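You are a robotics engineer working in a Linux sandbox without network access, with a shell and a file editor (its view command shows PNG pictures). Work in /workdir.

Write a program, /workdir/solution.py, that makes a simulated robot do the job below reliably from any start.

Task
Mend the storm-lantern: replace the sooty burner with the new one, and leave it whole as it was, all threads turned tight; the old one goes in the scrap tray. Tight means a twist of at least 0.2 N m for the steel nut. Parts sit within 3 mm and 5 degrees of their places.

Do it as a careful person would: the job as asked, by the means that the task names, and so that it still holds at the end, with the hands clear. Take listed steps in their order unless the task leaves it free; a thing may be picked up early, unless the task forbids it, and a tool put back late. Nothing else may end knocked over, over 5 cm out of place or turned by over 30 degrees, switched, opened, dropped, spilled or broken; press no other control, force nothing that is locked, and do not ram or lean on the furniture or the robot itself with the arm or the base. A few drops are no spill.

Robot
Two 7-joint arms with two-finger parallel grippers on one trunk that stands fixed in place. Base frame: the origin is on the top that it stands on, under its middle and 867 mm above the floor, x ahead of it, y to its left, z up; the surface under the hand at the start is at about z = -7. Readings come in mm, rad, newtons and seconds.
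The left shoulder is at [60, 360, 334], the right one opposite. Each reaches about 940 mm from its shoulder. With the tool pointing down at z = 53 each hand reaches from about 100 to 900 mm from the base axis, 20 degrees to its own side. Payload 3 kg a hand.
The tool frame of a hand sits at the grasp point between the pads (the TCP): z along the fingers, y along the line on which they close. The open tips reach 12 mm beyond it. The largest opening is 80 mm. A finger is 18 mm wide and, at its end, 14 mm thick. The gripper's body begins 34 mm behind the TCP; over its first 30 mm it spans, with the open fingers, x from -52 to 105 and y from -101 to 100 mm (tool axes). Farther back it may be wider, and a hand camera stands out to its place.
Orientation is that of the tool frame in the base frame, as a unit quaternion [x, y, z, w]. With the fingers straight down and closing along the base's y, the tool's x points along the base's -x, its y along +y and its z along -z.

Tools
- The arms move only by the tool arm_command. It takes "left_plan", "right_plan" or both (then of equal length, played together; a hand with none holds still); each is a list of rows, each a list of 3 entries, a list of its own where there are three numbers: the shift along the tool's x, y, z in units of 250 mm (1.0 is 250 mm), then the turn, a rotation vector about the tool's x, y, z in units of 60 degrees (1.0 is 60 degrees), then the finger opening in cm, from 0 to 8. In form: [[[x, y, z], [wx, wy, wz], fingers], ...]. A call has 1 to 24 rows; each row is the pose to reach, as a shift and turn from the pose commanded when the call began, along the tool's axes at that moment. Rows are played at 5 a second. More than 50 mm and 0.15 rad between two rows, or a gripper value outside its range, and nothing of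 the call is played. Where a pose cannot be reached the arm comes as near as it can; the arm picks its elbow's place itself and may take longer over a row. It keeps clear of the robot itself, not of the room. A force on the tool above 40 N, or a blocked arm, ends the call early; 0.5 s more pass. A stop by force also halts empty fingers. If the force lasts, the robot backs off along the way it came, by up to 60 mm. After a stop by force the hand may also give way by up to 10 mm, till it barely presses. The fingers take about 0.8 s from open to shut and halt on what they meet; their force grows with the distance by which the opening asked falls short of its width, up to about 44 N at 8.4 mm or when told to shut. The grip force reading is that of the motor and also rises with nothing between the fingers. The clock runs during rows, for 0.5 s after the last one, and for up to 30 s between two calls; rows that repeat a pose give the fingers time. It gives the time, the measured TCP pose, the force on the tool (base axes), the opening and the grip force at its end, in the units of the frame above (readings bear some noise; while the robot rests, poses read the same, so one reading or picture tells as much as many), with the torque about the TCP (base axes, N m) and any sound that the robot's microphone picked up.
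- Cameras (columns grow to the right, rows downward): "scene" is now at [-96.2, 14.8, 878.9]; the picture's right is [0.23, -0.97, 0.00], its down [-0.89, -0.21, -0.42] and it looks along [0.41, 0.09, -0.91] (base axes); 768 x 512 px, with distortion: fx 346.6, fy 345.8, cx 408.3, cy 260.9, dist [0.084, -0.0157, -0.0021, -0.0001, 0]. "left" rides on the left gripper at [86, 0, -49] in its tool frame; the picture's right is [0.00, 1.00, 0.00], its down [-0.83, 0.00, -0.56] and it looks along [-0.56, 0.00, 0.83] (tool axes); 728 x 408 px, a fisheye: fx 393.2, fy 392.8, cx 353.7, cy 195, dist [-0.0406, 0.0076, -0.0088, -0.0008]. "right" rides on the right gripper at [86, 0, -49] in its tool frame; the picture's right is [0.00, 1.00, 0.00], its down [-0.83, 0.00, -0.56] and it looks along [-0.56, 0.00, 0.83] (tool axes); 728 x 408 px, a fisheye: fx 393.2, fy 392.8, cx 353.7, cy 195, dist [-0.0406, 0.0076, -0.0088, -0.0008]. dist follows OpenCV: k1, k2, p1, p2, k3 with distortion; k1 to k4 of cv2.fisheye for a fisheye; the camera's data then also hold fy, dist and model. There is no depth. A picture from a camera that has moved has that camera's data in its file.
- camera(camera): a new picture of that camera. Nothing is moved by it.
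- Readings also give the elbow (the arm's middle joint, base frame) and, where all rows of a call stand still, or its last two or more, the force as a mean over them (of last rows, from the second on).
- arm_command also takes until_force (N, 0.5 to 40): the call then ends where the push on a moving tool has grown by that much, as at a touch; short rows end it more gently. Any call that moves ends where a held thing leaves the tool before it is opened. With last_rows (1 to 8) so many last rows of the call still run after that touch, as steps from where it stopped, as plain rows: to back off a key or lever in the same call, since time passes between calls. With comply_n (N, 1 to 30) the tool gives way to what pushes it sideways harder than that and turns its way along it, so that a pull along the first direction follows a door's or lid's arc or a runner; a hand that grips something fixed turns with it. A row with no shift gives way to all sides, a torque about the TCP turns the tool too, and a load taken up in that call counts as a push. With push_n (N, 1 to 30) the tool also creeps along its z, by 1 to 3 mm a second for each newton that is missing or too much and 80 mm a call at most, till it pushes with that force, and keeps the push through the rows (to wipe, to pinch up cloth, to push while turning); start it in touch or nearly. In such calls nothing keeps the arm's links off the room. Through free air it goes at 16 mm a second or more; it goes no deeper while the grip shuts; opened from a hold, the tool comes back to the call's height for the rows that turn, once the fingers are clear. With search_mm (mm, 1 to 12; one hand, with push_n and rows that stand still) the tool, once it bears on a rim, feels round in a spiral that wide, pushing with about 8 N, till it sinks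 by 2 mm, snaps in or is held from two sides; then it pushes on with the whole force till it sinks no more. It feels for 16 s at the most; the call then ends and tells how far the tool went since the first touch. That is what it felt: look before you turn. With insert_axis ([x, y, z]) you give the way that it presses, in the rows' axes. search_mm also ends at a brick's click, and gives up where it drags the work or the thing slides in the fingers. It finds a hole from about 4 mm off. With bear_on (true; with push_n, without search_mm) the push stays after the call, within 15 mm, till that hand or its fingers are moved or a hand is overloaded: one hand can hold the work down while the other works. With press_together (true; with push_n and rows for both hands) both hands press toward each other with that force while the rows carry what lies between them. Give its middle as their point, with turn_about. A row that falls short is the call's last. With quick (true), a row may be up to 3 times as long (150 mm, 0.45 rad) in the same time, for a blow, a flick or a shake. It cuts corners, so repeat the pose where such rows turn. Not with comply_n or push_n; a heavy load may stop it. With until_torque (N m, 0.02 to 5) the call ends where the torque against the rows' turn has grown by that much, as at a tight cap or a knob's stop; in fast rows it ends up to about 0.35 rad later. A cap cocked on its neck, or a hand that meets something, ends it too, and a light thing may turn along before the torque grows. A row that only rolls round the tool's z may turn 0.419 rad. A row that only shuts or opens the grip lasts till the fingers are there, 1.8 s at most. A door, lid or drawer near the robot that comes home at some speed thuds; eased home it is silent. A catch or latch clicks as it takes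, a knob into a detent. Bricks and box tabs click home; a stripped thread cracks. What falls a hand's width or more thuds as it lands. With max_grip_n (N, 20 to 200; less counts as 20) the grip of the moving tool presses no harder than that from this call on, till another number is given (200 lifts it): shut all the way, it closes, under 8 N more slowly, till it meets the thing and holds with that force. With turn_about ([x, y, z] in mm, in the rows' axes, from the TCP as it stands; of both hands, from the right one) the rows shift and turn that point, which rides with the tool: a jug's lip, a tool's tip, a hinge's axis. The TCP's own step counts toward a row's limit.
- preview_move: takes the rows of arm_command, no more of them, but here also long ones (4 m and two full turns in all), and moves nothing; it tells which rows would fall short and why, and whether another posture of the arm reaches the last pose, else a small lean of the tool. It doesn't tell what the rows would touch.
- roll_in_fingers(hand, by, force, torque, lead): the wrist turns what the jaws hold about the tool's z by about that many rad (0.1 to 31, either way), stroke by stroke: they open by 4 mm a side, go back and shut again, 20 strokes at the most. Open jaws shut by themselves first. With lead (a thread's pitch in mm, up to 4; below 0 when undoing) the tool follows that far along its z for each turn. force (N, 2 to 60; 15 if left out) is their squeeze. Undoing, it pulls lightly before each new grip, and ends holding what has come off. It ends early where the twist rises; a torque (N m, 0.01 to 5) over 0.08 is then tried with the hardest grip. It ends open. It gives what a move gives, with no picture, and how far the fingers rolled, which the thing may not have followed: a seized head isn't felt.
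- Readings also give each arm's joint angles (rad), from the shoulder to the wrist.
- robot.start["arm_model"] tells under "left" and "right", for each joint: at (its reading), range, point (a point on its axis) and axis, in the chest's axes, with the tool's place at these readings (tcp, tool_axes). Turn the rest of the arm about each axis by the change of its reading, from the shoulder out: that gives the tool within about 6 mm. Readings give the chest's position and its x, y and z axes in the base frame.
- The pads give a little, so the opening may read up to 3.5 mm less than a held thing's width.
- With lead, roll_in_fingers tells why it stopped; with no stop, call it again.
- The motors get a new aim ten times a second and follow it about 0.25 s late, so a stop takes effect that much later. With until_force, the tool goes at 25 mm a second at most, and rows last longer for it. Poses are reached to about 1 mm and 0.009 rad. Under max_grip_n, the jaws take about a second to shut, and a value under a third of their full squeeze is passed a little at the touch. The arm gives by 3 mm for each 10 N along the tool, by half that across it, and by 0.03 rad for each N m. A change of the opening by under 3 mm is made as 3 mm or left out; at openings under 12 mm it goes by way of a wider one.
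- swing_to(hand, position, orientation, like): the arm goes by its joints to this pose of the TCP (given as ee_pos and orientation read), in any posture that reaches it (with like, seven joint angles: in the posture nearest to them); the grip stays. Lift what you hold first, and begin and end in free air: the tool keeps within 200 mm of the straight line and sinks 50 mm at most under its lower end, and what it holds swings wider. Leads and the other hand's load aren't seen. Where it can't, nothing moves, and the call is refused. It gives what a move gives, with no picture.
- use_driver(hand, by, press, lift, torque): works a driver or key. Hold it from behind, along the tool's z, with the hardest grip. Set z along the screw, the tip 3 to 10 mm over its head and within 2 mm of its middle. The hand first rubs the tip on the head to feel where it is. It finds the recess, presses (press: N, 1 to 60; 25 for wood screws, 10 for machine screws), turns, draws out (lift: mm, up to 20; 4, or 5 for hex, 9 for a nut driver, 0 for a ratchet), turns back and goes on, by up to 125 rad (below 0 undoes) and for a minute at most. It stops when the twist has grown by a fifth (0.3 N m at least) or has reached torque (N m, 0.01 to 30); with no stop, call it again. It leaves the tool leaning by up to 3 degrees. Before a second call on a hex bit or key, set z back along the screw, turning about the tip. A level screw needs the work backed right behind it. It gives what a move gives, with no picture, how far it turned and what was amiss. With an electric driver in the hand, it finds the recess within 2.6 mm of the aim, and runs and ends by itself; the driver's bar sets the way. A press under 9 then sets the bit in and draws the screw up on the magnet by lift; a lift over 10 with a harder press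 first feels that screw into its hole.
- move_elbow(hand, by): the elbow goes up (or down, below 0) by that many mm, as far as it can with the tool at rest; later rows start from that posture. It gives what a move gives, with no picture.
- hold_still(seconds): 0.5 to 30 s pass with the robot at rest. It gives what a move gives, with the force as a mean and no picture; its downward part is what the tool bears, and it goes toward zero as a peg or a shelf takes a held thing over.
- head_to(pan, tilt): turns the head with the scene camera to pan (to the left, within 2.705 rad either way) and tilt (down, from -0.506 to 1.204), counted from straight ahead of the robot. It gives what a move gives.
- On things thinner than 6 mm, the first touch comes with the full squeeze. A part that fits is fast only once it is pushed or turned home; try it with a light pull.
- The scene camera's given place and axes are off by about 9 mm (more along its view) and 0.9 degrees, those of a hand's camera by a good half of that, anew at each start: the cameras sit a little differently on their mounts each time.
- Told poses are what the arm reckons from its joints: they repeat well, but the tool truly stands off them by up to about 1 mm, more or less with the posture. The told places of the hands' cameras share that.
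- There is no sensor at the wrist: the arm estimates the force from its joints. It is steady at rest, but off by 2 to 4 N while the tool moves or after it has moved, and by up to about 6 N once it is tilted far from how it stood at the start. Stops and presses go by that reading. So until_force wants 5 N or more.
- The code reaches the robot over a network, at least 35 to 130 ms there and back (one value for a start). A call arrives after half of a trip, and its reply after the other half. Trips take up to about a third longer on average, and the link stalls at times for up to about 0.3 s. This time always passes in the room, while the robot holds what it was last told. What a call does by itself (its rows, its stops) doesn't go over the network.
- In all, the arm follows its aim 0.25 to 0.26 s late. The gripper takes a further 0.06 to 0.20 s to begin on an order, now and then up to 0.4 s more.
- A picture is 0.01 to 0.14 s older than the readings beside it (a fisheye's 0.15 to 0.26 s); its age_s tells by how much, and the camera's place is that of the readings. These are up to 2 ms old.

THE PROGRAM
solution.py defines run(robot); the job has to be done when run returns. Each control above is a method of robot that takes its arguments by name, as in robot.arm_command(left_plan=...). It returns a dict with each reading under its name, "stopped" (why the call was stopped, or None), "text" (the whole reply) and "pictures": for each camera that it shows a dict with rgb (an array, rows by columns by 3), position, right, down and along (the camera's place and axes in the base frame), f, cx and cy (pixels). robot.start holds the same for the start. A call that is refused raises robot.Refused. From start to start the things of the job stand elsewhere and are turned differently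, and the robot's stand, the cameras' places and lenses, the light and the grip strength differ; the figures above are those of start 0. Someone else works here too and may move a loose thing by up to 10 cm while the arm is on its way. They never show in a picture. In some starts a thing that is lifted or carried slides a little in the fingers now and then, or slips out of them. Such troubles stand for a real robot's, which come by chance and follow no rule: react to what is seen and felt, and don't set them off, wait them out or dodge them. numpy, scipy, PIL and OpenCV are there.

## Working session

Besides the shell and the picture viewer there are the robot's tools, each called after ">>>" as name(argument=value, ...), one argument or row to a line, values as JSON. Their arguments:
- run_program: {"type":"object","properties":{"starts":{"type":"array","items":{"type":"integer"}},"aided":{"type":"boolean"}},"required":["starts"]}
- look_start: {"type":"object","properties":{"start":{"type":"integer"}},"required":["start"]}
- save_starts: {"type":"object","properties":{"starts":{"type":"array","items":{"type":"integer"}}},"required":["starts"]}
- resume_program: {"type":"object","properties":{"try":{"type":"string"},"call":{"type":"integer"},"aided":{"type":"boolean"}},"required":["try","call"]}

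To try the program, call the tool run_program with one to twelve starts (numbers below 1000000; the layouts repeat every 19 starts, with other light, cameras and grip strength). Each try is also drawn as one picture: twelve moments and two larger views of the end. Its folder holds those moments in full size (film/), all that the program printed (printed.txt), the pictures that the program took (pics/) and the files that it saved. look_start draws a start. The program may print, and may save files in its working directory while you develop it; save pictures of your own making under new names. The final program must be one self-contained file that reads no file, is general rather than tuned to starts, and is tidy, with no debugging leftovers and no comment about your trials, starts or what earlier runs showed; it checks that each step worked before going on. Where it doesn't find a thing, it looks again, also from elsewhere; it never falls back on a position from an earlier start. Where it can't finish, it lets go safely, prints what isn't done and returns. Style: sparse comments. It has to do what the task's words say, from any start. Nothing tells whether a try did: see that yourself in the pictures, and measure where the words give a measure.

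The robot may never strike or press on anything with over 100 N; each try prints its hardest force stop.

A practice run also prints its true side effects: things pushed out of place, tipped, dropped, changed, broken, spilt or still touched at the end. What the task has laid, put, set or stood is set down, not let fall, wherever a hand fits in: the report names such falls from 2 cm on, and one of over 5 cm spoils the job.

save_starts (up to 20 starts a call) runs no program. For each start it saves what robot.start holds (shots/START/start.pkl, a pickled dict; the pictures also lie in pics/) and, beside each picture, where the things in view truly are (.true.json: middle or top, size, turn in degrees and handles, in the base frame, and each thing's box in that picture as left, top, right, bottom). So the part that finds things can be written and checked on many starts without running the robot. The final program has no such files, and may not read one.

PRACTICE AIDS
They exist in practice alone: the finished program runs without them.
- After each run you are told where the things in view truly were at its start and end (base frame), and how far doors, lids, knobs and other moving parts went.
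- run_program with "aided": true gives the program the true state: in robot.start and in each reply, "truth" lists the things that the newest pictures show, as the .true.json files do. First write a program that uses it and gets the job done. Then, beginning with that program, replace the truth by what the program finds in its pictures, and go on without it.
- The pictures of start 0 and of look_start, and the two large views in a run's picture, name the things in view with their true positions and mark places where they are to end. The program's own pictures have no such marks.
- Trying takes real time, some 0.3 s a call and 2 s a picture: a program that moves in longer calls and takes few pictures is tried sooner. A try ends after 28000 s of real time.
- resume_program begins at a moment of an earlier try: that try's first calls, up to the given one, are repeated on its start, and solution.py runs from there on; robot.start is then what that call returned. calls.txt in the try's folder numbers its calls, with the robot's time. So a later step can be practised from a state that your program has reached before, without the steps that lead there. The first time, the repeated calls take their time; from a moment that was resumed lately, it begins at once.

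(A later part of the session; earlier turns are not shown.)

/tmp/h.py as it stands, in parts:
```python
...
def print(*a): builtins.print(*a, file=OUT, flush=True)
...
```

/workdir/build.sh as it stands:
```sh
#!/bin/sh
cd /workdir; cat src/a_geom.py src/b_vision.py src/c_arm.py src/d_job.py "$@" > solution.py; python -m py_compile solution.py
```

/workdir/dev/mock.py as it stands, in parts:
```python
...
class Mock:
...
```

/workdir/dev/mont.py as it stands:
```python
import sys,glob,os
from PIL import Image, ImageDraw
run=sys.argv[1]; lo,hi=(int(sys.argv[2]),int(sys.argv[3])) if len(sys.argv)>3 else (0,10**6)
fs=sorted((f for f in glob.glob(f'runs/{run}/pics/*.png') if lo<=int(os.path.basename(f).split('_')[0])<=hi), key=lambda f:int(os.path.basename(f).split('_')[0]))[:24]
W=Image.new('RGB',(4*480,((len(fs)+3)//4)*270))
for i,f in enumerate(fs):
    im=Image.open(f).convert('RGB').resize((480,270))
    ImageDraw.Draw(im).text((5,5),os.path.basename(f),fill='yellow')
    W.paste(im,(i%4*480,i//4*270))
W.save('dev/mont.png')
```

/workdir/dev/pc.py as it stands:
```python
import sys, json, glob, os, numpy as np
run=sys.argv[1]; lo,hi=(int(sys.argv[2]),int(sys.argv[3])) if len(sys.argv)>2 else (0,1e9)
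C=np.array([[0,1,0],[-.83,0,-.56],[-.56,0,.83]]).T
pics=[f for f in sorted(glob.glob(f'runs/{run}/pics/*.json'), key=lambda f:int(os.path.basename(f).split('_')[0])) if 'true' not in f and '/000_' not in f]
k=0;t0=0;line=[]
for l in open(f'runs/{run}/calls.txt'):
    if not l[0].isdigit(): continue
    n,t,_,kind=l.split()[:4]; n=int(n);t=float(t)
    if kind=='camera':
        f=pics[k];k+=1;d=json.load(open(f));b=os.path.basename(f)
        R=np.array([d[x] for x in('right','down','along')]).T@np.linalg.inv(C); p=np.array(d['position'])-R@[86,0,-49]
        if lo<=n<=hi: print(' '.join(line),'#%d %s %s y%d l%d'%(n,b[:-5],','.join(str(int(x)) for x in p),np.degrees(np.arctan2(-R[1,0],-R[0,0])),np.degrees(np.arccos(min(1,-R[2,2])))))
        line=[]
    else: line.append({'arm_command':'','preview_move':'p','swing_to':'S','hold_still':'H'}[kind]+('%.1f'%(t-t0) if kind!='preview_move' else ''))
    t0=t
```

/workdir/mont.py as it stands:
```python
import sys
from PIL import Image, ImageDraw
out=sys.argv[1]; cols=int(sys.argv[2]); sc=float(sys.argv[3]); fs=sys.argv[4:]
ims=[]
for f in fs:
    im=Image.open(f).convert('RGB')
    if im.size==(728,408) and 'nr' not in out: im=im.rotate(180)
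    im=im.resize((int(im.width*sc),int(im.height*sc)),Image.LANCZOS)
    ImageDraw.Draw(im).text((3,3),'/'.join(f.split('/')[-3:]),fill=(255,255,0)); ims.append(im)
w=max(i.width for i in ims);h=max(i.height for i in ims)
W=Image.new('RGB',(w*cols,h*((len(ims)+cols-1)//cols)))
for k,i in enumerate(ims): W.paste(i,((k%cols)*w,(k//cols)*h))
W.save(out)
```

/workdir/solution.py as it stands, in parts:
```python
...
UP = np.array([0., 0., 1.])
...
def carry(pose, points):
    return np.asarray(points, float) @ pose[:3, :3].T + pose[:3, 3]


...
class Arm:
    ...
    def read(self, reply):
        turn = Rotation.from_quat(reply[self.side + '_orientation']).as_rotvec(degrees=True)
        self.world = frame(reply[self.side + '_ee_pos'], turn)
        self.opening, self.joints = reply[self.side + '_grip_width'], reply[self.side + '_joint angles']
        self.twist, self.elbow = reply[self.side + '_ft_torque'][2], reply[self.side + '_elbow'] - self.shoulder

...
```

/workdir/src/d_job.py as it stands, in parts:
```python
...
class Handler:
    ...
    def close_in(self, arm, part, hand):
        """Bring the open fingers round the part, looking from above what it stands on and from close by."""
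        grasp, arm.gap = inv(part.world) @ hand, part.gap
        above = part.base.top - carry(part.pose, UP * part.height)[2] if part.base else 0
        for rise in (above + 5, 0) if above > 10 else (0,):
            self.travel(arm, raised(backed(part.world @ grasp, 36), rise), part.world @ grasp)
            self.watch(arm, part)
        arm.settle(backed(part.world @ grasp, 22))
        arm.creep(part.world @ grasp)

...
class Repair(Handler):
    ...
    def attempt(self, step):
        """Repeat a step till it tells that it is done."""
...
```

View /workdir/dev/last.png

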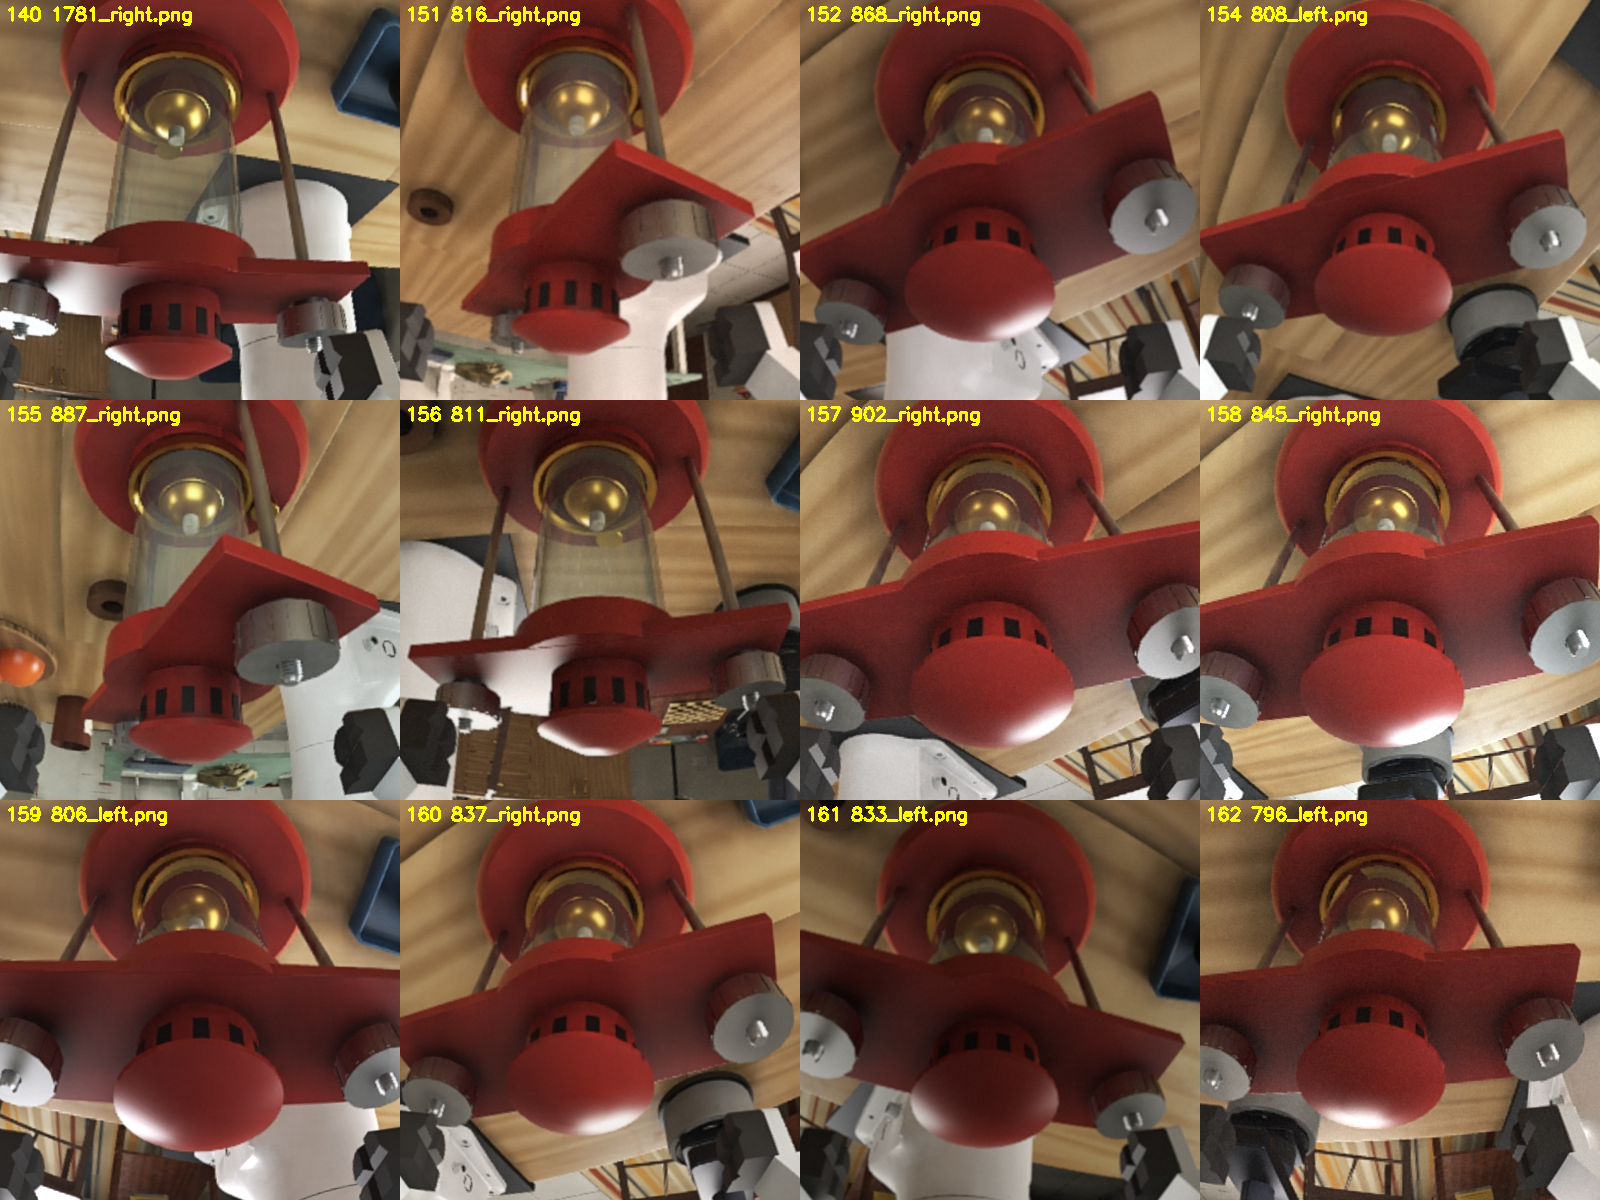

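```bash
cd /workdir && md5sum solution.py dev/solution_052.py && python dev/pc.py 052_start160 438 492 | cut -c1-220; python dev/pc.py 052_start160 55 110 | cut -c1-220; python dev/mont.py 052_start160 483 536; ls runs/052_start160 runs/052_start160/film
```

```text
421af620d85b738caaca32b5910c7e72  solution.py
421af620d85b738caaca32b5910c7e72  dev/solution_052.py
1.8 0.9 1.0 1.8 1.9 1.6 1.9 3.4 p #439 483_right 275,39,302 y129 l2
5.5 #441 485_right 275,39,170 y129 l2
5.4 1.0 1.0 1.9 1.4 1.4 #448 493_right 275,39,185 y130 l2
2.3 1.7 p 1.0 S1.2 p 2.4 2.3 5.4 2.0 S1.2 4.6 p 1.0 S1.3 p 2.0 #466 511_left 286,216,54 y-30 l10
3.0 4.4 S1.4 5.5 1.6 p 1.8 #474 520_right 246,191,174 y59 l2
1.8 3.1 p 2.2 #479 525_right 235,198,51 y148 l19
1.1 1.0 1.0 1.7 1.6 1.6 2.4 2.4 p 1.0 #490 536_right 275,40,239 y90 l19
1.9 #492 538_right 275,40,205 y90 l19
2.4 p #55 066_left 275,38,251 y138 l2
5.5 p #58 070_left 275,38,250 y-41 l2
2.4 p 1.0 S1.2 p 1.2 #65 078_left 275,37,251 y18 l2
22.9 S1.1 5.8 2.6 S1.6 p 1.8 #73 088_right 204,261,170 y139 l20
3.0 6.1 2.6 S1.4 5.5 1.2 p 0.9 S1.5 p 1.7 #85 103_left 330,-129,155 y-100 l2
14.8 4.0 p 1.0 S1.2 p 2.1 #93 112_left 197,295,44 y11 l49
1.1 0.9 1.8 1.6 1.5 4.9 5.4 0.8 p 1.0 S1.3 S1.5 p 2.1 #108 130_left 240,-79,90 y-150 l49
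runs/052_start160:
calls.txt
film
film.png
pics
printed.txt
solution.py

runs/052_start160/film:
00_0s.png
01_49s.png
02_97s.png
03_142s.png
04_211s.png
05_303s.png
06_427s.png
07_585s.png
08_810s.png
09_950s.png
10_1112s.png
11_1275s.png
```

View /workdir/dev/mont.png

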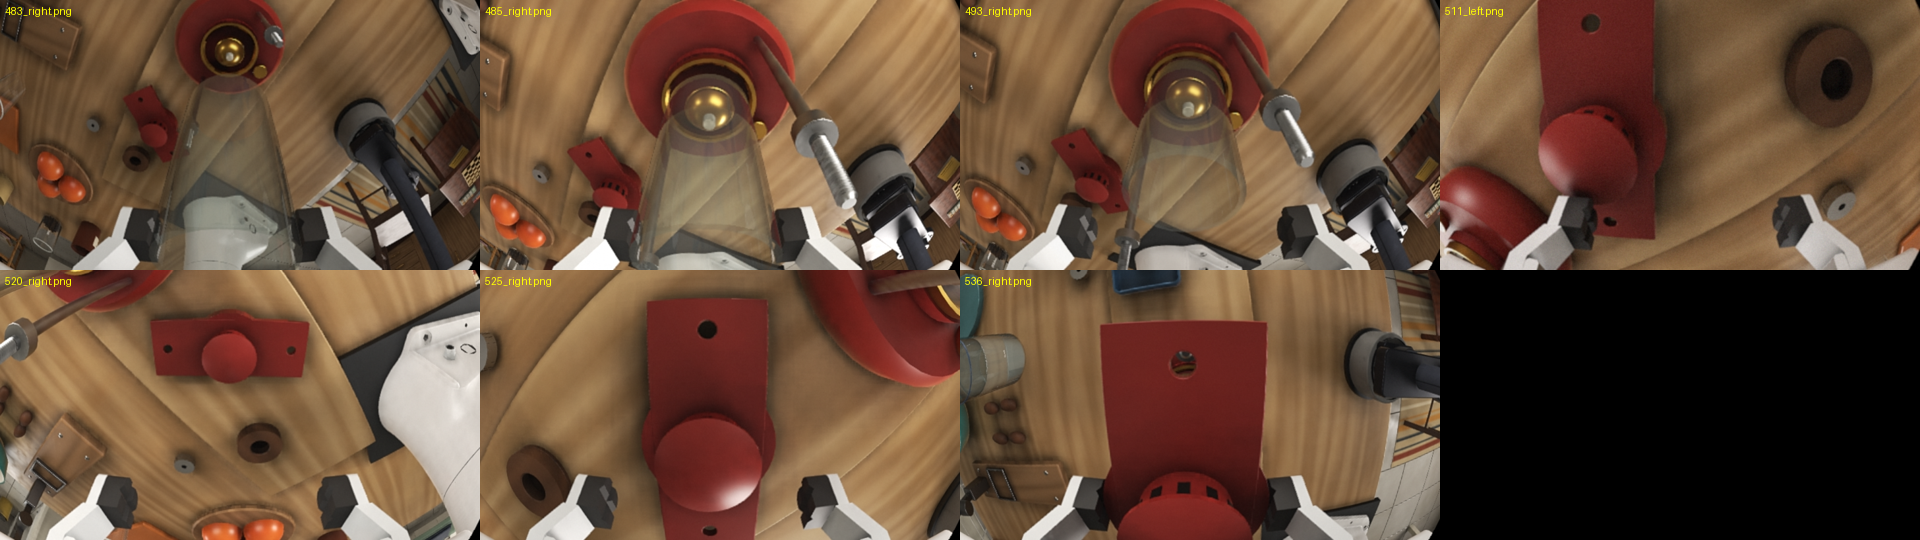

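```bash
cd /workdir && cp -r src dev/src_052 && python - <<'E'
p='src/d_job.py'; s=open(p).read()
def rep(a,b):
    global s
    assert s.count(a)==1,(a,s.count(a)); s=s.replace(a,b)
rep("looking from above what it stands on and from close by.","looking from above it and what it stands on, then from close by.")
rep("UP * part.height)[2] if part.base else 0","UP * part.height)[2] if part.base else part.top - part.waist")
rep("for rise in (above + 5, 0) if above > 10 else (0,):","for rise in (above + 5, 0) if above > 15 else (0,):")
open(p,'w').write(s)
E
./build.sh; awk 'length>120' solution.py; diff dev/solution_052.py solution.py; md5sum solution.py; cp solution.py dev/solution_053.py
python - <<'E'
import sys
__name__='x'; exec(open('dev/mock.py').read())
n=8; M=Mock(n); out=[]; j=Repair(M); j.attempt(j.get_bearings)
for p in j.things:
    if isinstance(p,Part): print(p.name,'loose',p.top-p.waist,'fitted',p.base and p.base.top-carry(p.pose,UP*p.height)[2])
E
export OMP_NUM_THREADS=1 OPENBLAS_NUM_THREADS=1 FAST=1; printf '4\n8\n' | timeout 300 xargs -P2 -n1 python dev/mock.py | cut -c1-110
```

```text
1254c1254
<         """Bring the open fingers round the part, looking from above what it stands on and from close by."""
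---
>         """Bring the open fingers round the part, looking from above it and what it stands on, then from close by."""
1256,1257c1256,1257
<         above = part.base.top - carry(part.pose, UP * part.height)[2] if part.base else 0
<         for rise in (above + 5, 0) if above > 10 else (0,):
---
>         above = part.base.top - carry(part.pose, UP * part.height)[2] if part.base else part.top - part.waist
>         for rise in (above + 5, 0) if above > 15 else (0,):
d2d6074e1340c65fb17c8321946c8357  solution.py
new burner loose 26.0 fitted None
nut loose -0.4499999999999993 fitted 4.5
nut loose -0.4499999999999993 fitted 4.5
hood loose 26.5 fitted 17.5
chimney loose 15.0 fitted 35.5
sooty burner loose 26.0 fitted 114.5
Trying again: something lies under the new burner
A nut took a twist of 0.40 N m
A nut took a twist of 0.40 N m
The lantern is mended
4 cpu 58 robot 546 calls 287 pics 105 l+:new [189 366] p50 l-:new [360  20] p50 r+:nut[234 136] r-:nut[300  20
Trying again: something lies under the new burner
A nut took a twist of 0.40 N m
A nut took a twist of 0.40 N m
The lantern is mended
8 cpu 61 robot 566 calls 303 pics 109 l+:new [171 290] p50 l-:new [240 -80] p50 l+:new [240 -80] p40 l-:new [ 
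```

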